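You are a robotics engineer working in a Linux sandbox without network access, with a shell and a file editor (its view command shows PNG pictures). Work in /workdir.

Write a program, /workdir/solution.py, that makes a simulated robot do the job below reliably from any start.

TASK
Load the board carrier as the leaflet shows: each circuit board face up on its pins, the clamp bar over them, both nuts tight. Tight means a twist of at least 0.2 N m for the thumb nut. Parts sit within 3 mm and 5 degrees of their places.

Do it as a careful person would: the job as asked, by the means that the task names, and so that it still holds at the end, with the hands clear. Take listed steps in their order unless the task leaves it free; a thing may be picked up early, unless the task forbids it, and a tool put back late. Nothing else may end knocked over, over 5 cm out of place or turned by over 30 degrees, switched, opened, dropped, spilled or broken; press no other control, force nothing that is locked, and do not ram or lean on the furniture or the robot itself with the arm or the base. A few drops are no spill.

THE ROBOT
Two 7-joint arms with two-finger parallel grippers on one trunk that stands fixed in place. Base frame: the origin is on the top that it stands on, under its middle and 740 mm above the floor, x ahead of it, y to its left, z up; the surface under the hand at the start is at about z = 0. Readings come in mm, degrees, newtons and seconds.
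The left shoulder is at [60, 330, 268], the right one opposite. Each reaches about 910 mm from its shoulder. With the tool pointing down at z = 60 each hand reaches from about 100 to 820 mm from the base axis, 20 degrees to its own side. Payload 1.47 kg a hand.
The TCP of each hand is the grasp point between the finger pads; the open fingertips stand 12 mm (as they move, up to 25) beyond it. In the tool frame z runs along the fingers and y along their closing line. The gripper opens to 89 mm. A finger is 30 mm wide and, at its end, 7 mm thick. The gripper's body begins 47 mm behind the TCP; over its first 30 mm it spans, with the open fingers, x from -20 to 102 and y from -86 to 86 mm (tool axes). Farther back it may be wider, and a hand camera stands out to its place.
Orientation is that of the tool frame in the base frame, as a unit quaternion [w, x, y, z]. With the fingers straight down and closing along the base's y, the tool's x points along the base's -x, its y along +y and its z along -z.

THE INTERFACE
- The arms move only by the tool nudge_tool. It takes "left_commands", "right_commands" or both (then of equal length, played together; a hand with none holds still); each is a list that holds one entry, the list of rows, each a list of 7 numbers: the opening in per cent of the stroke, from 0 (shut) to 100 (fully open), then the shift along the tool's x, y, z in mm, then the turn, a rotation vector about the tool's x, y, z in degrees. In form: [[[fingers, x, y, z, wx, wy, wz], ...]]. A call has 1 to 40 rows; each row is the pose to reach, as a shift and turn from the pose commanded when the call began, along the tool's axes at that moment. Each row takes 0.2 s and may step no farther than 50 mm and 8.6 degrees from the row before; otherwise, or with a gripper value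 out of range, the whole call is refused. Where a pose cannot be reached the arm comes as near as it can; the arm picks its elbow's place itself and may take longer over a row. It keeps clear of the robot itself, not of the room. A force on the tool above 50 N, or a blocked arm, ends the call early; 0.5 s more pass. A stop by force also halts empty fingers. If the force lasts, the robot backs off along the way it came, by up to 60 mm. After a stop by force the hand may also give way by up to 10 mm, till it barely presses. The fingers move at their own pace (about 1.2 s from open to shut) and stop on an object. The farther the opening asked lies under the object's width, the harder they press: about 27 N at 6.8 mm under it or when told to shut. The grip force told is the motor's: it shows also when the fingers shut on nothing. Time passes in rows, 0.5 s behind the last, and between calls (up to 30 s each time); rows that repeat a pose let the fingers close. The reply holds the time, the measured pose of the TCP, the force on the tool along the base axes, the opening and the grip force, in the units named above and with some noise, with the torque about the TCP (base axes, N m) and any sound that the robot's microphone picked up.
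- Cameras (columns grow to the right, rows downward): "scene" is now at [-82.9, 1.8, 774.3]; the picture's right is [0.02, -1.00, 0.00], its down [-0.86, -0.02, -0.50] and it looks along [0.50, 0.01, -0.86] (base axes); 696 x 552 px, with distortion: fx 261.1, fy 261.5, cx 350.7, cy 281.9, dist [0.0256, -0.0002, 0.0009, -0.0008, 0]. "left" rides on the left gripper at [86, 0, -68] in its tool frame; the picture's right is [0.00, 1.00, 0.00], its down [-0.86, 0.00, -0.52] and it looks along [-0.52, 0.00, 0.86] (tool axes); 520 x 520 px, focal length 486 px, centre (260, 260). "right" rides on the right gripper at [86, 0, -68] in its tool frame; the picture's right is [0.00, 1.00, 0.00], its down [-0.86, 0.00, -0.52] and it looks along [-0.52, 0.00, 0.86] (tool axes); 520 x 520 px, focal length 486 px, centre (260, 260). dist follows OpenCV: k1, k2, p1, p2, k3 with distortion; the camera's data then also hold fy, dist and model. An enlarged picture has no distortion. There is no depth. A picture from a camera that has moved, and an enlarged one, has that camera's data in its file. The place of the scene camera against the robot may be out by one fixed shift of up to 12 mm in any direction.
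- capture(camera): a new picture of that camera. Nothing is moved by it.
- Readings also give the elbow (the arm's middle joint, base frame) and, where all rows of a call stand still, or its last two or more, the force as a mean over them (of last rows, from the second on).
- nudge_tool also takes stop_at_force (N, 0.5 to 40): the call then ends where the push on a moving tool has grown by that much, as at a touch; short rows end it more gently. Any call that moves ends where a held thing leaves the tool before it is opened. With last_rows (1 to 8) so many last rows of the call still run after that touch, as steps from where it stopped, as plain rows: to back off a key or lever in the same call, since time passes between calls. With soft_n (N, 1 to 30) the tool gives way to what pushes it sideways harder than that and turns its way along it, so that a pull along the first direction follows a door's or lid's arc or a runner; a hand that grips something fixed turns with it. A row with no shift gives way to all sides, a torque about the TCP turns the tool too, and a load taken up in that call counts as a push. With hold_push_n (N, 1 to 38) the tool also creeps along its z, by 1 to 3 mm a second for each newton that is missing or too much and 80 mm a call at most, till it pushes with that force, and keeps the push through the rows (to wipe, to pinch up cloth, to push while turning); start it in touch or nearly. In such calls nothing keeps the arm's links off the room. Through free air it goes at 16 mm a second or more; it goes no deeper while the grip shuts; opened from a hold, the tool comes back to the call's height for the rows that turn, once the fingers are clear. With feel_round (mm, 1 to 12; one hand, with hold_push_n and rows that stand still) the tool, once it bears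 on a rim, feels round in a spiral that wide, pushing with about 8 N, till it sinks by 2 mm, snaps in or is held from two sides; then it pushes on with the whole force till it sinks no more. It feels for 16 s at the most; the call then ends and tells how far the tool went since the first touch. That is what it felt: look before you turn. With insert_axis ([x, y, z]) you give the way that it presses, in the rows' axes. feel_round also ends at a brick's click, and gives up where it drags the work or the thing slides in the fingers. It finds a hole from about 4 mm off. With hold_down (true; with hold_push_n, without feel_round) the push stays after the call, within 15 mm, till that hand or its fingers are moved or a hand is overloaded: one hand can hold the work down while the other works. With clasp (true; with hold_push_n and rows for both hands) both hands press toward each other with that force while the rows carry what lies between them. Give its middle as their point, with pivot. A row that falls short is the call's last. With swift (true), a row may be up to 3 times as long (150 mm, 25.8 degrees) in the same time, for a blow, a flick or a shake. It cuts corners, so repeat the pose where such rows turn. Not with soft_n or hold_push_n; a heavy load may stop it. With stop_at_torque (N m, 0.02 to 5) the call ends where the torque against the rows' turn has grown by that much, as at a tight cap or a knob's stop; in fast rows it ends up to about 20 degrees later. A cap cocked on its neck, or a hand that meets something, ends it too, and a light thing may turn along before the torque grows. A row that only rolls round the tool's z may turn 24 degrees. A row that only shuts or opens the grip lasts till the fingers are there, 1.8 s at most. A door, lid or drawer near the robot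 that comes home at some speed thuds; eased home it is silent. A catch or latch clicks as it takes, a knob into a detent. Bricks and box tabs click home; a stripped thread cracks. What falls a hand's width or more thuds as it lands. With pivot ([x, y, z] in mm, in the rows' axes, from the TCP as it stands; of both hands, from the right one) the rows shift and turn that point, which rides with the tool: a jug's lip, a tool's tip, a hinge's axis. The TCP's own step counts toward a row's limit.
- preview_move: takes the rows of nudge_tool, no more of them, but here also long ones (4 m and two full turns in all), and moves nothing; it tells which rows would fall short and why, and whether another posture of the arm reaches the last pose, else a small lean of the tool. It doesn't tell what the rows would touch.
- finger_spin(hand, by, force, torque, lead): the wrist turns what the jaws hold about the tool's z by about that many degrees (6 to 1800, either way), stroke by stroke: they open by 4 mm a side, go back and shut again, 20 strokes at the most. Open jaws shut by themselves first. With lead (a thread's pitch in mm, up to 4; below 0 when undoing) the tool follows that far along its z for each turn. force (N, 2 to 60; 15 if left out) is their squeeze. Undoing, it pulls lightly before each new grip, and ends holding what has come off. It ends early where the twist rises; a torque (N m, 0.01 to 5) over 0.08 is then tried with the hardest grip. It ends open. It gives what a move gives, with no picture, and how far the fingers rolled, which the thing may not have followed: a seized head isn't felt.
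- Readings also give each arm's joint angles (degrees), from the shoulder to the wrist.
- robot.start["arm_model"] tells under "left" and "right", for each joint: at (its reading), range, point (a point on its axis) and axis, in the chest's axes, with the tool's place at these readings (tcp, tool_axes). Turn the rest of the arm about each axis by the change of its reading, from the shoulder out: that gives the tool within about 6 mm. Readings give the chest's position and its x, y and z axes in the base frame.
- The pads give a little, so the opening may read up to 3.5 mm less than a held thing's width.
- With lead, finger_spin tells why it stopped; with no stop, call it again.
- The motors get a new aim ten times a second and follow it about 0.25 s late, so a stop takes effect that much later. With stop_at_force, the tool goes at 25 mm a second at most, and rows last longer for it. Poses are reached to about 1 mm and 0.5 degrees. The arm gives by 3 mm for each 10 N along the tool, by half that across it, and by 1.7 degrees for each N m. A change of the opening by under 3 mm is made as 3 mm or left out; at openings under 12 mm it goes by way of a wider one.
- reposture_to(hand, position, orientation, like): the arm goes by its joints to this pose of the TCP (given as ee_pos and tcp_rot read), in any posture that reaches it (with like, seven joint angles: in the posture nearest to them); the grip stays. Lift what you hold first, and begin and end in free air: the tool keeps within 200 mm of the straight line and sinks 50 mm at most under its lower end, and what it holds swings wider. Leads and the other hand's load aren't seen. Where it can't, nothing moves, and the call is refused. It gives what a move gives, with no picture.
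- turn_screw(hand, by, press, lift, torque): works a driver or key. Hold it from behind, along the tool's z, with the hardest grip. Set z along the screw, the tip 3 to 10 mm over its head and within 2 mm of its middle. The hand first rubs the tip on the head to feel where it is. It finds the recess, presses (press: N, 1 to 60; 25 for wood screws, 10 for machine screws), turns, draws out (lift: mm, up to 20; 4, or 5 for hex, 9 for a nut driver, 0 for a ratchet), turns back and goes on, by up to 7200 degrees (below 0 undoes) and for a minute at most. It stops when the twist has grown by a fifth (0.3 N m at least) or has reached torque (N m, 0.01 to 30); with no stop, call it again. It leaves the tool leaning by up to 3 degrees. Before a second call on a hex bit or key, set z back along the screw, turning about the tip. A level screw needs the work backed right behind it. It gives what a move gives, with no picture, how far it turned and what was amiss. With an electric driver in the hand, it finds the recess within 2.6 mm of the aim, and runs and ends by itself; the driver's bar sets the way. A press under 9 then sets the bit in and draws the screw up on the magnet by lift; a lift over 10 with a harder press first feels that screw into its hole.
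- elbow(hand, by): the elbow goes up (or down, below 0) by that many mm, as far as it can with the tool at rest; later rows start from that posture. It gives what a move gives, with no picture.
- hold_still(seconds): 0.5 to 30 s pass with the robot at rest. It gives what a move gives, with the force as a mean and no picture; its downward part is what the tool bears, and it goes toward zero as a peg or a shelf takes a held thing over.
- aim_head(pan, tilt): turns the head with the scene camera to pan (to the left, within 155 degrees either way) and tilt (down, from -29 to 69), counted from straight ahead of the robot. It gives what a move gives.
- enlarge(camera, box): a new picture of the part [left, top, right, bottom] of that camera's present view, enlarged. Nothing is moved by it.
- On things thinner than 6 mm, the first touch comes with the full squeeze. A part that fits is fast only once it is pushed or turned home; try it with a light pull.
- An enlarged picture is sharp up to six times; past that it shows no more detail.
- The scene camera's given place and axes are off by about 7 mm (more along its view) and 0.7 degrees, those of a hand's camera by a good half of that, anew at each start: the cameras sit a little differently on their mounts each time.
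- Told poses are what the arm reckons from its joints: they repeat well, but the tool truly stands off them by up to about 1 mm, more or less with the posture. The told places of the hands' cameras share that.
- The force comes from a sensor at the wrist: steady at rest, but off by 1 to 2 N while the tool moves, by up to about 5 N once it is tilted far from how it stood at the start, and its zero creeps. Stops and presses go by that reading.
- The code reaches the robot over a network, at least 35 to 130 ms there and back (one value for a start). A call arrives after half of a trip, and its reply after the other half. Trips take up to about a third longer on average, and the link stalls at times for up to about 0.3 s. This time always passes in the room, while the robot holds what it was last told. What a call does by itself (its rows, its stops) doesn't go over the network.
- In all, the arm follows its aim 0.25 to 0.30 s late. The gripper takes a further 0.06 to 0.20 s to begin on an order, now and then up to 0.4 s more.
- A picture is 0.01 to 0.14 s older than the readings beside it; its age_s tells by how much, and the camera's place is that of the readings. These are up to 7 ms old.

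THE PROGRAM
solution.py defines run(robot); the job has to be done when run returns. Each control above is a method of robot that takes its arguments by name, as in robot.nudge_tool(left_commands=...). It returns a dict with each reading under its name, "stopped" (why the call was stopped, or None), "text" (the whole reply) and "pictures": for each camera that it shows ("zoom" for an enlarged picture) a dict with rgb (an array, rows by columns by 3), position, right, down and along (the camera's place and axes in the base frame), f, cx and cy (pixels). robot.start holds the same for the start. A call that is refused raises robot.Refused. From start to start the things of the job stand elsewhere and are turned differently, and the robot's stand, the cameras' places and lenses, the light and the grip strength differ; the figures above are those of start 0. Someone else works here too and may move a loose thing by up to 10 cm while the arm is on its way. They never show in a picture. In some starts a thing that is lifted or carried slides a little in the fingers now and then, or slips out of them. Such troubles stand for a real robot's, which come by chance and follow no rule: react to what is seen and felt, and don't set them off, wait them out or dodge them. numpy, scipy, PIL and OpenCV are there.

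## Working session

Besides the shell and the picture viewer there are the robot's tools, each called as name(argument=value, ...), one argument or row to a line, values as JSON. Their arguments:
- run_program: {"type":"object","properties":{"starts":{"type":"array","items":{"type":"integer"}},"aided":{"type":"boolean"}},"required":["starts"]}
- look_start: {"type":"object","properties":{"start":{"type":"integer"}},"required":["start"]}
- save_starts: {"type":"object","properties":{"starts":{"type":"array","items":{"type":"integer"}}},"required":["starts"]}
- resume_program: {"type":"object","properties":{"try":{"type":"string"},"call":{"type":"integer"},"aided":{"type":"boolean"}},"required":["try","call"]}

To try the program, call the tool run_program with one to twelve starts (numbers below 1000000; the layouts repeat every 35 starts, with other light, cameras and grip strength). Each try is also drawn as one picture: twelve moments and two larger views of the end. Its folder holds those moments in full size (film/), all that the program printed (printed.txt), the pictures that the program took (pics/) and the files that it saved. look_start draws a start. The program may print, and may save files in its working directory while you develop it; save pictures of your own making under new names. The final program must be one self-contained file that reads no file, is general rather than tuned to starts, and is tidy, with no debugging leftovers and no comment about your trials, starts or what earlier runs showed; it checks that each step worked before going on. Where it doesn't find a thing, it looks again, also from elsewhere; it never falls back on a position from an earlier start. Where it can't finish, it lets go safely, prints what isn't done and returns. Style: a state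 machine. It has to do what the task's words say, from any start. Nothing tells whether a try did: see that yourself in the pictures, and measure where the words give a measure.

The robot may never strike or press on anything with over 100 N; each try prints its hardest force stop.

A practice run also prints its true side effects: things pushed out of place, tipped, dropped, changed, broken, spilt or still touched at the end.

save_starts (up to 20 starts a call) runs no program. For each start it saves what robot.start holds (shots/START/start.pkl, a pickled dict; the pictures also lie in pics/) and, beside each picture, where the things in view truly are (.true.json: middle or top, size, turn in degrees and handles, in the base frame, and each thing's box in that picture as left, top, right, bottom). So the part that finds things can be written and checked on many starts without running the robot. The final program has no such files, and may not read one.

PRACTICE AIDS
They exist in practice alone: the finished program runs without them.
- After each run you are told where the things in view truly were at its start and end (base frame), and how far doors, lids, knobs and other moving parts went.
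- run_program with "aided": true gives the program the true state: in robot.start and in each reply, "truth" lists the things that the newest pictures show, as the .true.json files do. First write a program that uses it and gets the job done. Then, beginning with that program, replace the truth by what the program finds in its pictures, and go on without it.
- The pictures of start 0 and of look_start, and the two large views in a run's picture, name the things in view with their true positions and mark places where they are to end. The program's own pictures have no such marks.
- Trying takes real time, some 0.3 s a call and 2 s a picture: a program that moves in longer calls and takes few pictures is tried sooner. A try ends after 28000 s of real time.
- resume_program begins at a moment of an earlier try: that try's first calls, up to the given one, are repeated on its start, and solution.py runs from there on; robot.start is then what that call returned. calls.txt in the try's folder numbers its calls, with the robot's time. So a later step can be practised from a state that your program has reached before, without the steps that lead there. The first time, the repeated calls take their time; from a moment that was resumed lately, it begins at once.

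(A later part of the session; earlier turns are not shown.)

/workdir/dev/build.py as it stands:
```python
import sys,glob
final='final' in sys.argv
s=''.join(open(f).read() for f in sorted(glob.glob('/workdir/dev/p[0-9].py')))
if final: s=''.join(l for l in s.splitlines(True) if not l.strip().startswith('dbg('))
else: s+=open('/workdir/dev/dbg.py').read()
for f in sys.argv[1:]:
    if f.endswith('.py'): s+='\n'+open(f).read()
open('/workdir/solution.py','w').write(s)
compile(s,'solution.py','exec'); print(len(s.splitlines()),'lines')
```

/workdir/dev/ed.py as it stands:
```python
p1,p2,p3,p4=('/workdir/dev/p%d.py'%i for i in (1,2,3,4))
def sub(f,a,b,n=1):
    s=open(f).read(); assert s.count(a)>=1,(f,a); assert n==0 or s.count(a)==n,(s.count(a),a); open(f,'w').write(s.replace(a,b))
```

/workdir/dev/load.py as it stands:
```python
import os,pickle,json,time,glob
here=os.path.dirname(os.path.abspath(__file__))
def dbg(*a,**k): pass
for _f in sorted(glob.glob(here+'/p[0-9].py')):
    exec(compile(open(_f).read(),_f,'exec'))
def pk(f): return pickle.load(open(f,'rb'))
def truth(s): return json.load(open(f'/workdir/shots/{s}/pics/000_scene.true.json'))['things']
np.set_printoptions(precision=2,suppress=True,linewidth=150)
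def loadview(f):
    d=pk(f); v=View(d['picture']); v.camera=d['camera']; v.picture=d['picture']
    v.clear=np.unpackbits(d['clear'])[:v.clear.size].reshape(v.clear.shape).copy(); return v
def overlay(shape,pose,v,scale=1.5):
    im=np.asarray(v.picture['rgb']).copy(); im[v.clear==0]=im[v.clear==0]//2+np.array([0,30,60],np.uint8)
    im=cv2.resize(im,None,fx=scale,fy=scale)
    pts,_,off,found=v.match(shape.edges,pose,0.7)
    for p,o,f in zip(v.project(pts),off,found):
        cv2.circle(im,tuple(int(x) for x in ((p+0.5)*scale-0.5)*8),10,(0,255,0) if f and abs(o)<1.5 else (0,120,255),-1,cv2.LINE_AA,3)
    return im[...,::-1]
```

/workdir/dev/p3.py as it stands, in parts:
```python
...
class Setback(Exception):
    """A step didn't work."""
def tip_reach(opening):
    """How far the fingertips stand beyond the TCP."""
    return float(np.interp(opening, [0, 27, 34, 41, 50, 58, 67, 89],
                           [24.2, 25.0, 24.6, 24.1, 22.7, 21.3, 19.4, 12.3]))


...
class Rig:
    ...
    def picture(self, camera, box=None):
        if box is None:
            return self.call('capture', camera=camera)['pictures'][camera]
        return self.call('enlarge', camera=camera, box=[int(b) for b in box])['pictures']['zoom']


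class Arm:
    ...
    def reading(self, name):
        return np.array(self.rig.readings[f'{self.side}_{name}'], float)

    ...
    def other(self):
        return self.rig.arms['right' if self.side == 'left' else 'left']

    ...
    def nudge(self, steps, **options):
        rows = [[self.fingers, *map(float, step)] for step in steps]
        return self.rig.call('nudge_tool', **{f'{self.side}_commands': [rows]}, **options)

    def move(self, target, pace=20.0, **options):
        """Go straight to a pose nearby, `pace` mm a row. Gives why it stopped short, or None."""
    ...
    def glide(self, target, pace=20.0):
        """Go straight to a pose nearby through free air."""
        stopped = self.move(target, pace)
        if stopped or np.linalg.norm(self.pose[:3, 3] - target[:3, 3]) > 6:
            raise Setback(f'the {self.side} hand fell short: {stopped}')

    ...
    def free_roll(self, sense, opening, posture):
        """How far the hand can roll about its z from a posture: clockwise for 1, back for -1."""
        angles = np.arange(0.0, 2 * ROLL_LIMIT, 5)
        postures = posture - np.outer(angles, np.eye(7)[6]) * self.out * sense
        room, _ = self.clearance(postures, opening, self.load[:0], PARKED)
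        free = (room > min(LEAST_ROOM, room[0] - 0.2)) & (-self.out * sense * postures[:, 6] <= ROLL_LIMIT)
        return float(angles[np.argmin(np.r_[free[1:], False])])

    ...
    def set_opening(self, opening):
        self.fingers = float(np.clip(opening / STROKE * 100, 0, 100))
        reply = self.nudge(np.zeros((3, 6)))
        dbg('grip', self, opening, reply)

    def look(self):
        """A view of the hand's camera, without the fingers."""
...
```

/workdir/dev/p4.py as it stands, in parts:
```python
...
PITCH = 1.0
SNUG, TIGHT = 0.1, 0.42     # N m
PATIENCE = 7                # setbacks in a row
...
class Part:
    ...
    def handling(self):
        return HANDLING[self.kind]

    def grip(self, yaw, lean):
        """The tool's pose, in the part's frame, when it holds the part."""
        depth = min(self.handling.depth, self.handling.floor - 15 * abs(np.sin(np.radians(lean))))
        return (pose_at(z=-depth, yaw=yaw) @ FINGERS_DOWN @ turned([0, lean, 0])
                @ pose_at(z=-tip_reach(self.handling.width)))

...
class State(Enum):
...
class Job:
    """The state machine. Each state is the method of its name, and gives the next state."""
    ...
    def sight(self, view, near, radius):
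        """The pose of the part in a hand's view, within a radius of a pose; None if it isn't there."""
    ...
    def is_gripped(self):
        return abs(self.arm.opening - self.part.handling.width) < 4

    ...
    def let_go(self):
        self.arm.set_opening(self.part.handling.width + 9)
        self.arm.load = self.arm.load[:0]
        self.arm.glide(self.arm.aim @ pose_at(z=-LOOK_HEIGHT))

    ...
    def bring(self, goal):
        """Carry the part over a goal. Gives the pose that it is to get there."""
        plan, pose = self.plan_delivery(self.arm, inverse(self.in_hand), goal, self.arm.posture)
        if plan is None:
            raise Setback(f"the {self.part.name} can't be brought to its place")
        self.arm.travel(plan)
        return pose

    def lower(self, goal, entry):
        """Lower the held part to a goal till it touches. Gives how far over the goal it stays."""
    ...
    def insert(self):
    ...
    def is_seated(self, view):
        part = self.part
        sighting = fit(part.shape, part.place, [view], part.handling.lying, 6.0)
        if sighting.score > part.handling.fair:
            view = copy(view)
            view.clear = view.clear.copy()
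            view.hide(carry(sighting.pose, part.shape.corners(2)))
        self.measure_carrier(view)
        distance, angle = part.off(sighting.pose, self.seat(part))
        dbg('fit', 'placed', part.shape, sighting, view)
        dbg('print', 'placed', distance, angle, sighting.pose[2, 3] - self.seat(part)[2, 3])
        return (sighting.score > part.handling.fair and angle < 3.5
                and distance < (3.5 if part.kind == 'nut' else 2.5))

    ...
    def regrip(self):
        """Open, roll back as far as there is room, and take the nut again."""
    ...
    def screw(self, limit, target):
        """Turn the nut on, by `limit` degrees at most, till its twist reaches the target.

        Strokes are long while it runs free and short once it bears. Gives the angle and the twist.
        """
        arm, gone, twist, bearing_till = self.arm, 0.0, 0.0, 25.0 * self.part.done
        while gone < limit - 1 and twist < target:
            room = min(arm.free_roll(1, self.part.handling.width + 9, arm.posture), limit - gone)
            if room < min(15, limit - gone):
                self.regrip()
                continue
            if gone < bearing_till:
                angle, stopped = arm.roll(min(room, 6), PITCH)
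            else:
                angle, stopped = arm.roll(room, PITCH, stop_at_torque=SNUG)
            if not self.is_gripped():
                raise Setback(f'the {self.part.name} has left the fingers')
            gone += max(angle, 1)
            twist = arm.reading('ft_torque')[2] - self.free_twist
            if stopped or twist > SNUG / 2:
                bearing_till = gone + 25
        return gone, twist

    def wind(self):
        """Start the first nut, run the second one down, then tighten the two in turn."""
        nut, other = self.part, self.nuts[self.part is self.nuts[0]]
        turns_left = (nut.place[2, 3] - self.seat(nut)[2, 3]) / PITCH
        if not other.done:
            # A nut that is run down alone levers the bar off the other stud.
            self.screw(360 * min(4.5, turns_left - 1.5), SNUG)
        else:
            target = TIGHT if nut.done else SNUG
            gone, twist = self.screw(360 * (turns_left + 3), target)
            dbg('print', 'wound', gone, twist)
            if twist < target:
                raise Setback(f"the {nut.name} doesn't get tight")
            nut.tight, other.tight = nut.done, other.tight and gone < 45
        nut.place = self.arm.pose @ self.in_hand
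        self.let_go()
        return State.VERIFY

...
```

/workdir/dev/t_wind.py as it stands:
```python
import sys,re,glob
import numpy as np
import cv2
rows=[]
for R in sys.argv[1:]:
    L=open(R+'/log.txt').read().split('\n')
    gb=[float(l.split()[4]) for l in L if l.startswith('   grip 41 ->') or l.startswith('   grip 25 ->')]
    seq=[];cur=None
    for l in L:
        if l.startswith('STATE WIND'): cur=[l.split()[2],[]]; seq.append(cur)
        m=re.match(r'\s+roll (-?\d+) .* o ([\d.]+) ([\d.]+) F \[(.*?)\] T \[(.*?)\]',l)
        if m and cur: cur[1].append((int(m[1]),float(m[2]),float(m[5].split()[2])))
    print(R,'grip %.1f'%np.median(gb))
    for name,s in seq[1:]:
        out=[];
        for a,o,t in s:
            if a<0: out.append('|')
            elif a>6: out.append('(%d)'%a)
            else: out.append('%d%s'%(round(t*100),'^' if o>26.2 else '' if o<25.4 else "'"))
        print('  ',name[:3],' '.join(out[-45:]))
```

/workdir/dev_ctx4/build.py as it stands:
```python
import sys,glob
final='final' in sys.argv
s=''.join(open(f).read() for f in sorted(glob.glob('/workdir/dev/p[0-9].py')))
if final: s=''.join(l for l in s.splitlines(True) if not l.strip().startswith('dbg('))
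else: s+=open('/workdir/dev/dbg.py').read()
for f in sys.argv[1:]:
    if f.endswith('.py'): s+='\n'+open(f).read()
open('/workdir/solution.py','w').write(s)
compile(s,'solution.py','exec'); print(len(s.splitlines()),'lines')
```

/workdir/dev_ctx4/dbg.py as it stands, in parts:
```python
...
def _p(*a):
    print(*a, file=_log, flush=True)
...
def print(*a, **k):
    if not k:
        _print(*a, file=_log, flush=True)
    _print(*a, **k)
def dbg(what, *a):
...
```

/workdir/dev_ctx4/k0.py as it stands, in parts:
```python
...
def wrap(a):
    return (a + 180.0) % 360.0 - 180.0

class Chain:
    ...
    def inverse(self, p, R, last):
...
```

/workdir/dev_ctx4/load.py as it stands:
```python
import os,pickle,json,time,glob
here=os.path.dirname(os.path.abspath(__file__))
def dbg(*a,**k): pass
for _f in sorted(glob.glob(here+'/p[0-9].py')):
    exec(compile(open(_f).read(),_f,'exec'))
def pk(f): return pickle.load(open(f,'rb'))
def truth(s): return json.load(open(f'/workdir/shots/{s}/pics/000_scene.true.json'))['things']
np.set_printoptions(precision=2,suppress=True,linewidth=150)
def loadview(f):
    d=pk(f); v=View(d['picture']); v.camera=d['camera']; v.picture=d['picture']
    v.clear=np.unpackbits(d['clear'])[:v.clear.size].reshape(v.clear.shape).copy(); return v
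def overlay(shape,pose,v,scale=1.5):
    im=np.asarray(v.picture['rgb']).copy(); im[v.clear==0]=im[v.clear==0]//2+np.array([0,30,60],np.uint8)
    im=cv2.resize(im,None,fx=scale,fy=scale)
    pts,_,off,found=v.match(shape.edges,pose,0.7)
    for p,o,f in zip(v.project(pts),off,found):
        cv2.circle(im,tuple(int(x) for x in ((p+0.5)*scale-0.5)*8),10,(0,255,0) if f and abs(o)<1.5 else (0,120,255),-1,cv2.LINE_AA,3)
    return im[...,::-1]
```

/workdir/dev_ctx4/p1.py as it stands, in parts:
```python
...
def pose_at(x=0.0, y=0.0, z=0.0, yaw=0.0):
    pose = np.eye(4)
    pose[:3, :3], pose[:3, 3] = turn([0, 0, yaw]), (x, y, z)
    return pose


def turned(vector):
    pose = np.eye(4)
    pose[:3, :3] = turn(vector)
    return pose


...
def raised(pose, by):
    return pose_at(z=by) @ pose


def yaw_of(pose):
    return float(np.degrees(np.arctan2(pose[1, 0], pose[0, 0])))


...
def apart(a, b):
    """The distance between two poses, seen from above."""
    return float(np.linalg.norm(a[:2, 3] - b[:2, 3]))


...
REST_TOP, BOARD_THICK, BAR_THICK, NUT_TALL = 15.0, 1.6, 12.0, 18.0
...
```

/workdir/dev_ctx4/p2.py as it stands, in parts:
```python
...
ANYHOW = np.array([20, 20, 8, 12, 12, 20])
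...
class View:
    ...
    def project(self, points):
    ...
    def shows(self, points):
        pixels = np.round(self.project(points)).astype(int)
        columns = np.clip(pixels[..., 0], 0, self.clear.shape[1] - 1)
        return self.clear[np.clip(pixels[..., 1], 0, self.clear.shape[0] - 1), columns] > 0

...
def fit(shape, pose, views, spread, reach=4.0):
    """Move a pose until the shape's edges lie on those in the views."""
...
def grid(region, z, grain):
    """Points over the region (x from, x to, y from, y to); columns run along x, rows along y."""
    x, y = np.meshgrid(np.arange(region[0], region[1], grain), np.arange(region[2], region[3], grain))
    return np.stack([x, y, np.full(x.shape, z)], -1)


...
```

```bash
cd /workdir && cp -r dev dev_ctx5
python - <<'E'
import sys; sys.path.insert(0,'dev')
from ed import *
sub(p4,'''        Strokes are long while it runs free and short once it bears. Gives the angle and the twist.
        """
        arm, gone, twist, bearing_till = self.arm, 0.0, 0.0, 25.0 * self.part.done
        while gone < limit - 1 and twist < target:
            room = min(arm.free_roll(1, self.part.handling.width + 9, arm.posture), limit - gone)
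            if room < min(15, limit - gone):
                self.regrip()
                continue
''','''        Strokes are long while it runs free and short once it bears. Fingers that ride up over its lobes
        under a firm twist have given all that they can. Gives the angle, and whether the nut got there.
        """
        arm, gone, bearing_till = self.arm, 0.0, 25.0 * self.part.done
        twists, narrowest = [], arm.opening
        while gone < limit - 1:
            room = min(arm.free_roll(1, self.part.handling.width + 9, arm.posture), limit - gone)
            if room < min(15, limit - gone):
                self.regrip()
                narrowest = arm.opening
                continue
''')
sub(p4,'''            twist = arm.reading('ft_torque')[2] - self.free_twist
            if stopped or twist > SNUG / 2:
                bearing_till = gone + 25
        return gone, twist
''','''            twists.append(arm.reading('ft_torque')[2] - self.free_twist)
            narrowest = min(narrowest, arm.opening)
            if twists[-1] >= target or (arm.opening > narrowest + 1 and np.sum(np.array(twists[-5:]) > FIRM) > 1):
                return gone, True
            if stopped or twists[-1] > SNUG / 2:
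                bearing_till = gone + 25
        return gone, False
''')
sub(p4,'''            target = TIGHT if nut.done else SNUG
            gone, twist = self.screw(360 * (turns_left + 3), target)
            dbg('print', 'wound', gone, twist)
            if twist < target:
                raise Setback(f"the {nut.name} doesn't get tight")
            nut.tight, other.tight = nut.done, other.tight and gone < 45
''','''            gone, home = self.screw(360 * (turns_left + 3), TIGHT if nut.done else SNUG)
            dbg('print', 'wound', gone, home)
            if not home:
                raise Setback(f"the {nut.name} doesn't get tight")
            nut.tight, other.tight = nut.done, other.tight and gone < 75
''')
sub(p4,"SNUG, TIGHT = 0.1, 0.42     # N m","SNUG, FIRM, TIGHT = 0.1, 0.23, 0.45     # N m")
sub(p4,"and distance < (3.5 if part.kind == 'nut' else 2.5))","and distance < {'nut': 3.5, 'bar': 6.0}.get(part.kind, 2.5))")
E
cat > dev/x9.py <<'E'
# practice: can a board be pinched off the bare bench?
def run(robot):
    job=Job(robot); old=job.carry
    def carry():
        part,arm=job.part,job.arm
        spot=pose_at(430,330*arm.out,BOARD_THICK,yaw_of(part.place))
        best=None
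        for x in range(250,520,30):
            for y in range(100,420,30):
                p=pose_at(x,y*arm.out,BOARD_THICK,yaw_of(part.place))
                d=min([apart(p,q.place)-60 for q in job.parts if q.kind!='bar']+[np.linalg.norm(np.maximum(np.abs(carry_(inverse(job.bar.place),p[:3,3])[:2])-(160,14),0)),np.linalg.norm(np.maximum(np.abs(carry_(inverse(job.carrier),p[:3,3])[:2])-(160,92),0))])
                if best is None or d>best[0]: best=(d,p)
        _p('spot',best[0],best[1][:3,3])
        pose=job.bring(best[1]); job.lower(raised(pose,5),8); job.let_go(); part.place=pose
        w=part.handling.width
        for margin,force,push in ((6,3,0),(8,6,0),(6,3,8),(10,3,4),(4,10,0)):
            arm.set_opening(w+margin)
            p=job.sight(arm.look(),part.place,25)
            if p is None: _p('lost'); break
            part.place=p
            g=p@job.grip
            arm.glide(g@pose_at(z=-18))
            arm.move(g,1.5,stop_at_force=force)
            _p('touch tip z',arm.pose[2,3]-tip_reach(arm.opening),arm.opening)
            arm.fingers=(w-9)/.89
            r=arm.nudge(np.zeros((5,6)),**(dict(hold_push_n=push) if push else {}))
            arm.aim=arm.pose
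            _p('TRY',margin,force,push,'opening',arm.opening,arm.reading('grip_force'),'F',arm.reading('ft_force'),'tip z',arm.pose[2,3]-tip_reach(arm.opening),r['stopped'])
            arm.move(raised(arm.aim,25),5)
            _p('  lifted opening',arm.opening)
            v=arm.look(); s=fit(part.shape,raised(p,24),[v],ANYHOW,4.0); dbg('fit','up',part.shape,s,v)
            if job.is_gripped(): arm.move(raised(arm.aim,-23),5,stop_at_force=4)
            arm.set_opening(w+8); arm.glide(raised(arm.aim,50))
        return State.FINISH
    job.carry=carry
    job.run()
carry_=carry
E
python dev/build.py dev/x9.py
```

```text
1602 lines
```

run_program(
  starts=[0],
  aided=true,
)

```text
start 0: the program ran to its end; ended at 160 s after 95 calls; force stops 0; side effects: none; picture: runs/025_start0/film.png
truly, at the start (base frame, mm): board carrier middle [325.0, -30.0, 20.0], turned -81.0 degrees; narrow circuit board middle [352.0, 340.0, 16.0], turned -68.0 degrees; large circuit board middle [384.0, -288.0, 16.0], turned -117.0 degrees; small circuit board middle [263.0, 305.0, 16.0], turned -68.0 degrees; square circuit board middle [383.0, 262.0, 16.0], turned -68.0 degrees; square circuit board middle [469.0, -331.0, 16.0], turned 63.0 degrees; narrow circuit board middle [345.0, -362.0, 16.0], turned 63.0 degrees; large circuit board middle [294.0, 227.0, 16.0], turned 112.0 degrees; small circuit board middle [431.0, -406.0, 16.0], turned 63.0 degrees; clamp bar middle [473.0, -31.0, 6.0], turned -91.0 degrees; thumb nut middle [532.0, 242.0, 9.0], turned 94.0 degrees; thumb nut middle [523.0, -158.0, 9.0], turned -129.0 degrees; board rest middle [407.0, -347.0, 8.0], turned -117.0 degrees; board rest middle [323.0, 284.0, 8.0], turned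 -68.0 degrees; leaflet middle [662.0, -39.0, 133.0], turned -91.0 degrees
truly, at the end (base frame, mm): board carrier middle [325.0, -30.0, 20.0], turned -81.0 degrees; narrow circuit board middle [490.0, 397.0, 1.0], turned -68.0 degrees; large circuit board middle [384.0, -288.0, 16.0], turned -117.0 degrees; small circuit board middle [263.0, 305.0, 16.0], turned -68.0 degrees; square circuit board middle [383.0, 262.0, 16.0], turned -68.0 degrees; square circuit board middle [469.0, -331.0, 16.0], turned 63.0 degrees; narrow circuit board middle [345.0, -362.0, 16.0], turned 63.0 degrees; large circuit board middle [294.0, 227.0, 16.0], turned 112.0 degrees; small circuit board middle [431.0, -406.0, 16.0], turned 63.0 degrees; clamp bar middle [473.0, -31.0, 6.0], turned -91.0 degrees; thumb nut middle [532.0, 242.0, 9.0], turned 94.0 degrees; thumb nut middle [523.0, -158.0, 9.0], turned -129.0 degrees
Not done: the narrow board on pad 1 isn't in place; the large board on pad 2 isn't in place; the small board on pad 3 isn't in place; the square board on pad 4 isn't in place; the square board on pad 5 isn't in place; the narrow board on pad 6 isn't in place; the large board on pad 7 isn't in place; the small board on pad 8 isn't in place; the clamp bar isn't in place; the first nut isn't in place; the second nut isn't in place
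```

```bash
cd /workdir && sed -n '/^spot/,$p' runs/025_start0/log.txt | cut -c1-210 | sed 's/  */ /g' | head -80
```

```text
spot 90.7577757661808 [490. 400. 1.6]
 go left [462. 389. 79.] q [ 14. 3. -22. 141. 2. 36. 12.] dq 8.8 err [ 0.7 0. 0.42 0.02 -0.11 0. ] 
 move [462.5 388.8 78.6] err [ 0.24 -0.14 -0.32 0.04 -0.22 0. ] F [ 0.1 0.1 -0.3] T [-0.02 0. -0.01] o 34.1 
 move [490.1 400. 35.5] err [ 0.14 0.49 -0.4 0.02 -0.11 -0. ] F [ 0.2 -0.1 0. ] T [0. 0.03 0.01] o 34.1 
 move [490.1 400. 21. ] err [-0.06 -0.01 3.8 -0.07 -0.25 0. ] F [-0.4 -0.2 0.8] T [ 0.01 -0.01 0. ] o 34.1 stopped in row 10 (left hand): the force on the tool changed by as muc 
 height 1.3007601032140403
 grip 43 -> 42.8 0.0 F [ 0.2 -0.1 0.1] 
 move [490.3 400.1 84.8] err [-0.59 0.14 0.1 -0.07 -0.25 0. ] F [0.2 0.1 0. ] T [-0.01 0.03 -0.01] o 42.8 
 grip 40 -> 39.6 0.1 F [ 0.4 0. -0.1] 
 fit narrow v015_left [489.88 399.51 1.77] yaw -68.38 tilt 0.35 score 1.00 seen 1.00
 move [489.8 399.5 36.7] err [-0.01 -0.28 0. -0.09 -0.13 -0.15] F [0.3 0.1 0.2] T [-0.02 0.03 0.01] o 39.6 
 move [489.8 399.5 18.7] err [-0.31 -0.18 5.5 0.02 -0.11 -0.15] F [ 0.1 -0.3 0.5] T [0.05 0.04 0.01] o 39.6 stopped in row 11 (left hand): the force on the tool changed by as muc 
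touch tip z -3.552713678800501e-15 39.6
TRY 6 3 0 opening 24.8 0.9 F [-0.4 1. 4.7] tip z 1.565185185185186 None
 move [490.6 400.2 51.5] err [-0.8 -1. -2.4 0.02 -0.11 0.11] F [ 0.1 -0.1 0.1] T [0.01 0.01 0. ] o 24.8 
 lifted opening 24.8
 fit up v016_left [479.64 394.71 11.12] yaw -72.75 tilt 21.22 score 0.21 seen 0.75
 grip 42 -> 41.6 0.1 F [0.3 0. 0. ] 
 move [490.6 400.2 101.5] err [-1.1 -0.7 -2.2 0.02 -0.11 0. ] F [ 0.2 0. -0.1] T [ 0. 0.02 -0.01] o 41.6 
 grip 42 -> 41.6 0.1 F [ 0.5 0.1 -0.2] 
 fit narrow v017_left [489.92 399.25 2.04] yaw -68.21 tilt 0.27 score 1.00 seen 1.00
 move [489.7 399.2 36.7] err [-0.82 -0.18 -2. 0.04 -0.22 0.38] F [0.3 0. 0.2] T [0. 0.03 0. ] o 41.6 
 move [489.7 399.2 18.7] err [-1.02 -1.08 5.3 0.04 -0.22 0.38] F [-0.4 -0.2 0.7] T [0.02 0. 0.01] o 41.6 stopped in row 10 (left hand): the force on the tool changed by as muc 
touch tip z -0.006666666666667709 41.6
TRY 8 6 0 opening 25.2 1.2 F [-0.9 -0.5 6.1] tip z 1.653333333333336 None
 move [489.7 398.4 51.6] err [-0.7 0.1 -2.3 0.13 -0.09 -0. ] F [ 0.2 0. -0.1] T [-0.01 0.02 0. ] o 24.8 
 lifted opening 24.8
 fit up v018_left [483.24 397.61 15.78] yaw -68.75 tilt 5.92 score 0.11 seen 0.74
 grip 42 -> 41.6 0.0 F [ 0.3 -0.1 0.1] 
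 move [489.7 398.4 101.6] err [-0.7 0.1 -2.8 0.13 -0.09 -0. ] F [ 0.4 0. -0.2] T [0.01 0.06 0. ] o 41.6 
 grip 40 -> 38.7 0.1 F [ 0.2 0.1 -0.1] 
 fit narrow v019_left [490.27 398.33 2.2 ] yaw -68.75 tilt 0.32 score 1.00 seen 1.00
 move [489.9 398.2 36.7] err [-0.8 0.81 -2.8 0.04 -0.23 -0.19] F [0.3 0.1 0. ] T [-0.01 0.04 0.01] o 38.7 
 move [489.9 398.2 18.7] err [-0.4 -0.59 5.5 0.02 -0.11 -0.19] F [ 0.2 -0.1 0.5] T [0.01 0.05 0. ] o 38.7 stopped in row 9 (left hand): the force on the tool changed by as much 
touch tip z -0.06428571428571672 38.7
TRY 6 3 8 opening 25.6 2.3 F [-0.5 -0.4 7.4] tip z 1.4414814814814818 None
 TEXT nudge_tool ['stopped in row 3 (left hand): the held thing left the tool; the commanded pose is now the measured one']
 move [491.6 398.6 51.4] err [ -1.6 -1.1 -17.1 0.16 -0.2 -0. ] F [0.2 0. 0. ] T [0.01 0.02 0. ] o 24.8 stopped in row 3 (left hand): the held thing left the tool; the comman 
 lifted opening 24.8
 fit up v020_left [484.72 395.16 19.53] yaw -63.95 tilt 10.10 score 0.00 seen 0.00
 grip 42 -> 41.6 0.0 F [ 0.3 -0.1 0. ] 
 move [491.6 398.6 84.3] err [-1.8 -1.6 0.3 0.16 -0.2 -0. ] F [ 0.3 -0.1 0. ] T [0.02 0.03 0. ] o 41.6 
 grip 44 -> 44.9 0.0 F [ 0.3 0.1 -0.1] 
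 fit narrow v021_left [489.76 397.7 1.98] yaw -68.66 tilt 0.22 score 1.00 seen 1.00
 move [489.5 397.6 36.7] err [-1.44 -0.92 0.4 0.04 -0.23 -0.07] F [0.1 0. 0.3] T [-0.01 0.01 0. ] o 44.9 
 move [489.5 397.6 18.7] err [-2.04 -1.02 5. 0.02 -0.11 -0.07] F [ 0.4 -0.1 0.4] T [ 0.03 0.02 -0.01] o 44.9 stopped in row 11 (left hand): the force on the tool changed by as muc 
touch tip z 0.206666666666667 44.9
TRY 10 3 4 opening 25.2 0.4 F [1.4 0.1 3.5] tip z 1.653333333333336 None
 move [489.1 396.8 51.6] err [-1. 0. -2.7 0.04 -0.23 -0.02] F [ 0.2 -0.1 0.2] T [0.01 0.02 0. ] o 24.8 
 lifted opening 24.8
 fit up v022_left [482.19 395.96 14.74] yaw -69.07 tilt 2.46 score 0.13 seen 0.74
 grip 42 -> 42.0 0.0 F [0.3 0. 0.1] 
 move [489.1 396.8 101.6] err [-0.4 -0.8 -1.8 0.11 -0.56 0. ] F [ 0.1 -0.2 -0.1] T [0.02 0.02 0. ] o 42.0 
 grip 38 -> 38.0 0.1 F [ 0.1 -0.1 0.1] 
 fit narrow v023_left [489.85 396.54 2.22] yaw -68.64 tilt 0.29 score 1.00 seen 1.00
 move [489.5 396.4 36.7] err [-1.54 -0.73 -2.5 0.09 -0.45 0.06] F [ 0.3 -0.2 0.3] T [ 0.02 0.03 -0.01] o 38.0 
 move [489.5 396.4 18.7] err [ 0.26 -0.03 5.8 0.09 -0.45 0.06] F [-0.1 -0.1 0.9] T [ 0.02 0.05 -0.01] o 37.6 stopped in row 12 (left hand): the force on the tool changed by as muc 
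touch tip z 0.1571428571428548 37.6
TRY 4 10 0 opening 25.2 1.2 F [-0.1 -0.4 3.9] tip z 1.7533333333333339 None
 move [490.9 396.7 51.7] err [-0.6 0. -2.1 0.04 -0.23 -0. ] F [ 0.3 -0.1 -0.1] T [ 0.01 0.03 -0.01] o 24.8 
 lifted opening 24.8
 fit up v024_left [483.83 395.32 16.08] yaw -68.46 tilt 7.81 score 0.12 seen 0.73
 grip 42 -> 41.6 0.2 F [ 0.1 0. -0.1] 
 move [490.9 396.7 101.7] err [-0.9 0. -2. 0.04 -0.23 -0.11] F [ 0.5 -0.1 0.1] T [ 0.01 0.06 -0.01] o 42.0 
STATE FINISH narrow board on pad 1 t=156 call 93
no dump Can't get local object 'run.<locals>.carry'
 move [490.9 396.7 110. ] err [-1.2 -0.5 -2.6 0.04 -0.23 -0. ] F [0.2 0.1 0. ] T [-0.01 0.02 -0.01] o 41.6 
 go left [493. 254. 478.] q [ 70. 0. -60. 75. 0. 105. 0.] dq 30.8 err [-0.04 0.44 -0.15 0.23 -0.02 -0.02] 
Not done: the narrow board on pad 1 isn't in place; the large board on pad 2 isn't in place; the small board on pad 3 isn't in place; the square board on pad 4 isn't in place; the square board on pad 5 isn't in
```

```bash
cd /workdir && cat > dev/x9.py <<'E'
# practice: can a board be pinched off the bare bench?
carry_=carry
def _carry(job):
    part,arm=job.part,job.arm
    pose=job.bring(pose_at(490,400,BOARD_THICK,yaw_of(part.place))); job.lower(raised(pose,5),8); job.let_go(); part.place=pose
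    return State.HUNT
def _hunt(job):
    part,arm=job.part,job.arm
    w=part.handling.width
    for margin,deep,under,lean in ((6,5,9,0),(6,9,9,0),(6,9,3,0),(6,5,3,0),(6,6,4,15),(6,6,4,30)):
        arm.set_opening(w+margin)
        p=job.sight(arm.look(),part.place,25)
        if p is None: _p('lost'); break
        part.place=p
        g=p@job.grip@pose_at(z=24)@turned([0,-lean,0])@pose_at(z=-24)
        g=pose_at(*(g[:3,0]*0))@g
        arm.glide(raised(g,20+lean/3))
        arm.move(raised(g,-2),1.5,stop_at_force=3)
        z0=arm.pose[2,3]
        _p('touch',z0,arm.opening)
        t=raised(arm.aim,-deep); arm.move(t,1); arm.aim=t
        _p('pressed',arm.pose[2,3]-z0,arm.reading('ft_force'))
        arm.fingers=(w-under)/.89
        r=arm.nudge(np.zeros((5,6)))
        _p('TRY',margin,deep,under,lean,'opening',arm.opening,arm.reading('grip_force'),'F',arm.reading('ft_force'),'dz',arm.pose[2,3]-z0,r['stopped'])
        v=arm.look(); dbg('fit','closed',part.shape,fit(part.shape,p,[v],ANYHOW,4.0),v)
        arm.move(raised(arm.aim,25),3)
        _p('  lifted opening',arm.opening,arm.reading('grip_force'))
        v=arm.look(); s=fit(part.shape,raised(p,24-deep),[v],ANYHOW,4.0); dbg('fit','up',part.shape,s,v)
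        if s.score>0.7 and s.pose[2,3]>10: arm.move(raised(arm.aim,-17),5,stop_at_force=4)
        arm.set_opening(w+8); arm.glide(raised(p@job.grip,65))
    return State.FINISH
Job.carry=_carry; Job.hunt=_hunt
E
python dev/build.py dev/x9.py
```

```text
1598 lines
```

run_program(
  starts=[0],
  aided=true,
)

```text
start 0: the program ran to its end; ended at 195 s after 118 calls; force stops 0; side effects: none; picture: runs/026_start0/film.png
truly, at the start (base frame, mm): board carrier middle [325.0, -30.0, 20.0], turned -81.0 degrees; narrow circuit board middle [352.0, 340.0, 16.0], turned -68.0 degrees; large circuit board middle [384.0, -288.0, 16.0], turned -117.0 degrees; small circuit board middle [263.0, 305.0, 16.0], turned -68.0 degrees; square circuit board middle [383.0, 262.0, 16.0], turned -68.0 degrees; square circuit board middle [469.0, -331.0, 16.0], turned 63.0 degrees; narrow circuit board middle [345.0, -362.0, 16.0], turned 63.0 degrees; large circuit board middle [294.0, 227.0, 16.0], turned 112.0 degrees; small circuit board middle [431.0, -406.0, 16.0], turned 63.0 degrees; clamp bar middle [473.0, -31.0, 6.0], turned -91.0 degrees; thumb nut middle [532.0, 242.0, 9.0], turned 94.0 degrees; thumb nut middle [523.0, -158.0, 9.0], turned -129.0 degrees; board rest middle [407.0, -347.0, 8.0], turned -117.0 degrees; board rest middle [323.0, 284.0, 8.0], turned -68.0 degrees; leaflet middle [662.0, -39.0, 133.0], turned -91.0 degrees
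truly, at the end (base frame, mm): board carrier middle [325.0, -30.0, 20.0], turned -81.0 degrees; narrow circuit board middle [487.0, 390.0, 1.0], turned -73.0 degrees; large circuit board middle [384.0, -288.0, 16.0], turned -117.0 degrees; small circuit board middle [263.0, 305.0, 16.0], turned -68.0 degrees; square circuit board middle [383.0, 262.0, 16.0], turned -68.0 degrees; square circuit board middle [469.0, -331.0, 16.0], turned 63.0 degrees; narrow circuit board middle [345.0, -362.0, 16.0], turned 63.0 degrees; large circuit board middle [294.0, 227.0, 16.0], turned 112.0 degrees; small circuit board middle [431.0, -406.0, 16.0], turned 63.0 degrees; clamp bar middle [473.0, -31.0, 6.0], turned -91.0 degrees; thumb nut middle [532.0, 242.0, 9.0], turned 94.0 degrees; thumb nut middle [523.0, -158.0, 9.0], turned -129.0 degrees
Not done: the narrow board on pad 1 isn't in place; the large board on pad 2 isn't in place; the small board on pad 3 isn't in place; the square board on pad 4 isn't in place; the square board on pad 5 isn't in place; the narrow board on pad 6 isn't in place; the large board on pad 7 isn't in place; the small board on pad 8 isn't in place; the clamp bar isn't in place; the first nut isn't in place; the second nut isn't in place
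```

```bash
cd /workdir && grep -a "STATE HUNT\|^touch\|^pressed\|^TRY\|lifted\|fit up\|fit closed\|TEXT\|lost\|^hunt" runs/026_start0/log.txt | cut -c1-210 | sed 's/  */ /g' | head -80
```

```text
STATE HUNT narrow board on pad 1 t=91 call 48
touch 24.3 39.6
pressed -0.3000000000000007 [-5.3 -1.2 12.1]
TRY 6 5 9 0 opening 22.4 3.8 F [-1.6 -0.8 13.3] dz 2.1999999999999993 None
 fit closed v016_left [490.97 397.8 1.52] yaw -68.59 tilt 0.10 score 0.94 seen 0.66
 TEXT nudge_tool ['stopped in row 4 (left hand): the held thing left the tool; the commanded pose is now the measured one']
 lifted opening 25.2 0.0
 fit up v017_left [488.15 398.59 17.72] yaw -69.08 tilt 11.85 score 0.16 seen 0.46
touch 24.1 39.3
pressed -0.40000000000000213 [-9.6 -2.1 21.4]
TRY 6 9 9 0 opening 26.8 6.6 F [-3.4 0.3 21.2] dz 2.0 None
 fit closed v019_left [491.09 397.32 1.95] yaw -68.71 tilt 0.19 score 0.97 seen 0.73
 TEXT nudge_tool ['stopped in row 7 (left hand): the held thing left the tool; the commanded pose is now the measured one']
 lifted opening 24.4 0.1
 fit up v020_left [479.94 391.49 10.23] yaw -70.50 tilt 18.32 score 0.16 seen 0.56
touch 24.3 38.4
pressed -0.40000000000000213 [-9.1 -1.5 21.6]
TRY 6 9 3 0 opening 32.0 3.5 F [-2.6 -0.7 19.6] dz 0.5999999999999979 None
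 fit closed v022_left [490.99 396.02 1.86] yaw -72.94 tilt 2.68 score 0.56 seen 0.78
 TEXT nudge_tool ['stopped in row 6 (left hand): the held thing left the tool; the commanded pose is now the measured one']
 lifted opening 30.0 0.1
 fit up v023_left [486.79 394.62 13.94] yaw -70.02 tilt 12.11 score 0.15 seen 0.72
touch 24.4 38.7
pressed -0.1999999999999993 [-4.4 -0.8 12.2]
TRY 6 5 3 0 opening 32.0 3.5 F [-1.8 -2. 12.1] dz 0.6000000000000014 None
 fit closed v025_left [489.8 390.51 1.41] yaw -68.94 tilt 0.24 score 0.90 seen 0.78
 TEXT nudge_tool ['stopped in row 5 (left hand): the held thing left the tool; the commanded pose is now the measured one']
 lifted opening 30.4 0.0
 fit up v026_left [485.99 390.74 17.26] yaw -67.40 tilt 10.67 score 0.12 seen 0.62
touch 27.4 38.7
pressed -0.1999999999999993 [-6.3 -1. 14.8]
TRY 6 6 4 15 opening 34.1 10.0 F [-3.6 -3.6 15.4] dz 0.20000000000000284 None
 fit closed v028_left [488.42 388.45 1.68] yaw -71.38 tilt 0.29 score 0.83 seen 0.80
 lifted opening 33.5 9.6
 fit up v029_left [487.47 390.54 20.36] yaw -71.42 tilt 0.59 score 1.00 seen 0.81
touch 28.5 38.7
pressed -0.1999999999999993 [-5.1 -1.2 14.7]
TRY 6 6 4 30 opening 34.1 10.0 F [-1.5 -0.9 12.7] dz 0.10000000000000142 None
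 fit closed v031_left [487.87 389.49 1.89] yaw -72.46 tilt 0.25 score 0.91 seen 0.88
 lifted opening 34.1 9.9
 fit up v032_left [486.04 389.14 20.29] yaw -72.49 tilt 0.43 score 1.00 seen 0.89
```

```bash
cd /workdir
for R in runs/022_* runs/024_* runs/016_* runs/019_start6; do echo -n "$R: "; grep -a "^   slid" $R/log.txt | tr -d '[]' | awk '{d=sqrt($2*$2+$3*$3+$4*$4); if(d>1.5) printf "#%d:%.1f(%.0f,%.0f,%.0f|%.0f) ",NR,d,$2,$3,$4,$5}'; grep -a "^[a-z_]*: " $R/log.txt | head -3 | cut -c1-75 | tr '\n' ';'; echo; done
python - <<'E'
import sys; sys.path.insert(0,'dev')
from load import *
for s in (0,1,2,3,4):
    T=truth(s)
    for r in [t for t in T if t['name']=='board rest']:
        P=pose_at(*r['centre'][:2],0,r['yaw']) if 'centre' in r else None
        out=[]
        for b in T:
            if 'circuit' in b['name']:
                l=carry(inverse(P),b['centre'])
                if abs(l[0])<100 and abs(l[1])<100: out.append((b['name'][:3],round(l[0]),round(l[1]),round(wrap(b['yaw']-r['yaw']))))
        print(s,r['size'],round(r['centre'][1]),out)
print(truth(0)[0]); print([t for t in truth(0) if t['name']=='board rest'][0])
E
```

```text
runs/022_start35: #13:2.2(1,-1,-1|6) insert: the carrier isn't where it was;insert: the carrier isn't where it was;put_back: the left arm was stopped: stopped (left hand): the held thing lef;
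runs/022_start40: #2:1.5(0,1,1|0) 
runs/022_start41: #2:1.8(0,1,2|-1) #4:1.6(-0,-0,2|-0) 
runs/022_start44: #1:3.0(-0,-0,-3|-1) #6:2.2(0,1,-2|0) #7:4.2(0,0,-4|1) #8:4.0(0,-2,-4|5) carry: the right arm finds no way;grasp: the second nut doesn't come free;approach: the second nut isn't where it was;
runs/022_start46: #5:3.6(0,0,-4|-0) #7:1.6(0,-2,1|0) insert: the narrow board on pad 1 isn't seen in the hand;insert: the narrow board on pad 1 isn't seen in the hand;carry: the left arm finds no way;
runs/022_start61: wind: there is no room to turn the second nut;
runs/024_start101: #5:2.0(-1,0,2|0) 
runs/024_start104: #4:4.2(0,0,-4|-1) #6:3.6(-0,-0,-4|-0) #8:3.6(0,-0,-4|-0) 
runs/024_start72: #2:1.6(-0,1,1|-0) #3:3.2(-0,-0,-3|-3) #9:1.6(-1,-0,1|0) #13:3.0(0,-0,-3|-0) #15:1.6(1,1,0|-0) verify: the first nut isn't in its seat;approach: the first nut isn't where it was;
runs/024_start75: carry: the left arm was stopped: stopped (left hand): the held thing left t;grasp: the fingers can't get down beside the large board on pad 2;grasp: the fingers can't get down beside the large board on pad 2;
runs/024_start77: 
runs/024_start78: #3:1.9(0,1,2|-0) 
runs/024_start80: verify: the clamp bar isn't in its seat;hunt: the square board on pad 4 isn't seen anywhere;hunt: the square board on pad 4 isn't seen anywhere;
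runs/024_start85: 
runs/024_start88: 
runs/024_start90: #6:1.8(0,-0,2|-0) 
runs/024_start91: #1:2.6(-0,1,-3|-0) carry: the left arm was stopped: stopped (left hand): the held thing left t;grasp: the large board on pad 2 isn't between the fingers;grasp: the fingers can't get down beside the large board on pad 2;
runs/024_start92: #1:1.8(0,0,-2|-1) #2:1.5(0,1,1|-0) #5:2.3(-0,-1,2|-0) #9:3.4(0,0,-3|-0) wind: the first nut doesn't get tight;wind: the first nut doesn't get tight;wind: the first nut doesn't get tight;
runs/016_start37: grasp: the left hand fell short: None;grasp: the left hand fell short: None;grasp: the left hand fell short: None;
runs/019_start6: #3:2.7(-1,-1,2|-3) #6:3.8(-3,1,1|1) #7:11.2(-1,-8,-8|-4) #11:2.7(-2,-0,2|-1) #12:3.1(-2,-0,2|-1) #16:1.7(0,0,2|0) grasp: the small board on pad 3 has been moved;grasp: the small board on pad 3 has been moved;approach: reposture_to was refused: it found no way there; nothing moved;
0 [170.0, 190.0, 15.0] -347 [('lar', -42, -47, 0), ('squ', -42, 48, -180), ('nar', 42, -48, -180), ('sma', 42, 48, -180)]
0 [170.0, 190.0, 15.0] 284 [('nar', -41, 48, 0), ('sma', -42, -48, 0), ('squ', 43, 47, 0), ('lar', 42, -48, -180)]
1 [170.0, 190.0, 15.0] -323 [('lar', -42, -48, 0), ('squ', -41, 48, -180), ('nar', 42, -48, -180), ('sma', 43, 48, -180)]
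1 [170.0, 190.0, 15.0] 293 [('nar', -42, 48, 0), ('sma', -41, -48, 0), ('squ', 42, 48, 0), ('lar', 43, -48, -180)]
2 [170.0, 190.0, 15.0] 260 [('nar', -42, 48, 0), ('sma', -42, -48, 0), ('squ', 42, 48, 0), ('lar', 42, -48, -180)]
2 [170.0, 190.0, 15.0] -343 [('lar', -43, -48, 0), ('squ', -42, 49, -180), ('nar', 41, -48, -180), ('sma', 42, 48, -180)]
3 [170.0, 190.0, 15.0] -336 [('lar', -42, -48, 0), ('squ', -42, 48, -180), ('nar', 42, -48, -180), ('sma', 42, 48, -180)]
3 [170.0, 190.0, 15.0] 275 [('nar', -42, 48, 0), ('sma', -42, -48, 0), ('squ', 41, 48, 0), ('lar', 42, -48, -180)]
4 [170.0, 190.0, 15.0] 503 [('nar', -42, 48, 0), ('sma', -42, -48, 0), ('squ', 42, 48, 0), ('lar', 42, -48, -180)]
4 [170.0, 190.0, 15.0] -129 [('lar', -42, -48, 0), ('squ', -41, 48, -180), ('nar', 42, -49, -180), ('sma', 43, 47, -180)]
{'name': 'board carrier', 'centre': [325.0, -30.0, 20.0], 'size': [320.0, 184.0, 41.0], 'yaw': -81.0, 'tilt': 0, 'foot_top_z': [0.0, 41.0], 'box': [308, 266, 414, 328]}
{'name': 'board rest', 'centre': [407.0, -347.0, 8.0], 'size': [170.0, 190.0, 15.0], 'yaw': -117.0, 'tilt': 0, 'foot_top_z': [0.0, 15.0], 'box': [418, 247, 483, 309]}
```

View /workdir/runs/026_start0/v029_left_up.jpg

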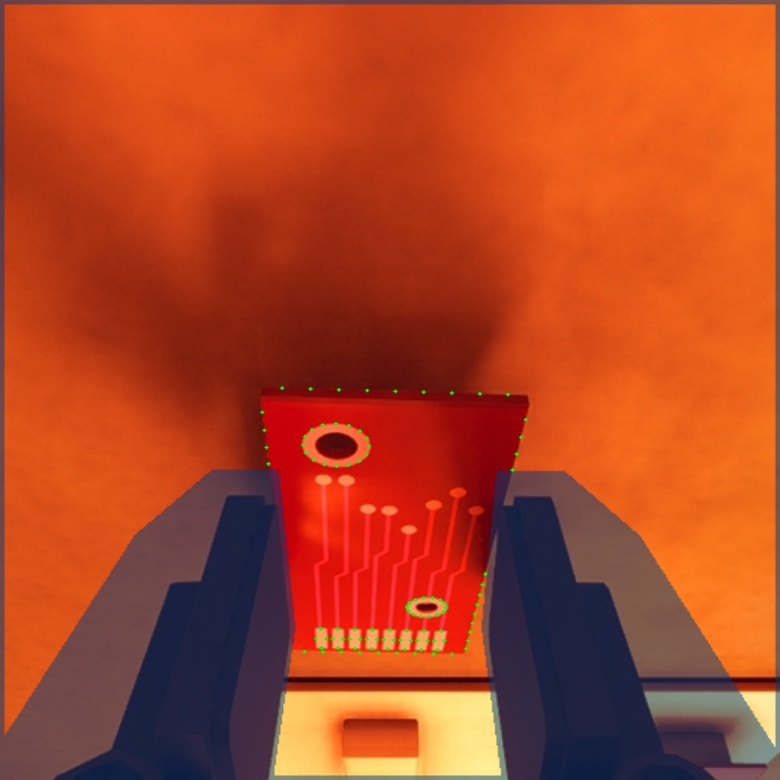

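```bash
cd /workdir && cat > dev/t_rest.py <<'E'
import sys; sys.path.insert(0,'dev')
from load import *
import glob
T=truth(77%35); rests=[t for t in T if t['name']=='board rest']
fs=sorted(glob.glob('runs/024_start77/v*.pkl'))
tiles=[]
for r in rests:
    P=pose_at(*r['centre'][:2],0,r['yaw'])
    pts=carry(P,grid((-110,110,-120,120),15.0,0.5))
    best=[]
    for f in fs:
        v=loadview(f)
        if v.shows(pts[::20,::20]).mean()>(0.35 if 'scene' not in f else 0.9): best.append((f,v))
    sc=[b for b in best if 'scene' in b[0]][-1:]; hd=[b for b in best if 'scene' not in b[0]][-1:]
    for f,v in sc+hd:
        px=v.project(pts).astype(np.float32)
        im=cv2.remap(np.asarray(v.picture['rgb']),px,None,cv2.INTER_LINEAR)[::-1,:,::-1].copy()
        for x in range(-100,101,20): cv2.line(im,(int((x+110)*2),0),(int((x+110)*2),6),(255,255,255))
        tiles.append(im); print(f)
cv2.imwrite('m0.png',np.hstack(tiles))
E
python dev/t_rest.py
```

```text
runs/024_start77/v046_scene.pkl
runs/024_start77/v041_right.pkl
runs/024_start77/v048_scene.pkl
runs/024_start77/v037_right.pkl
```

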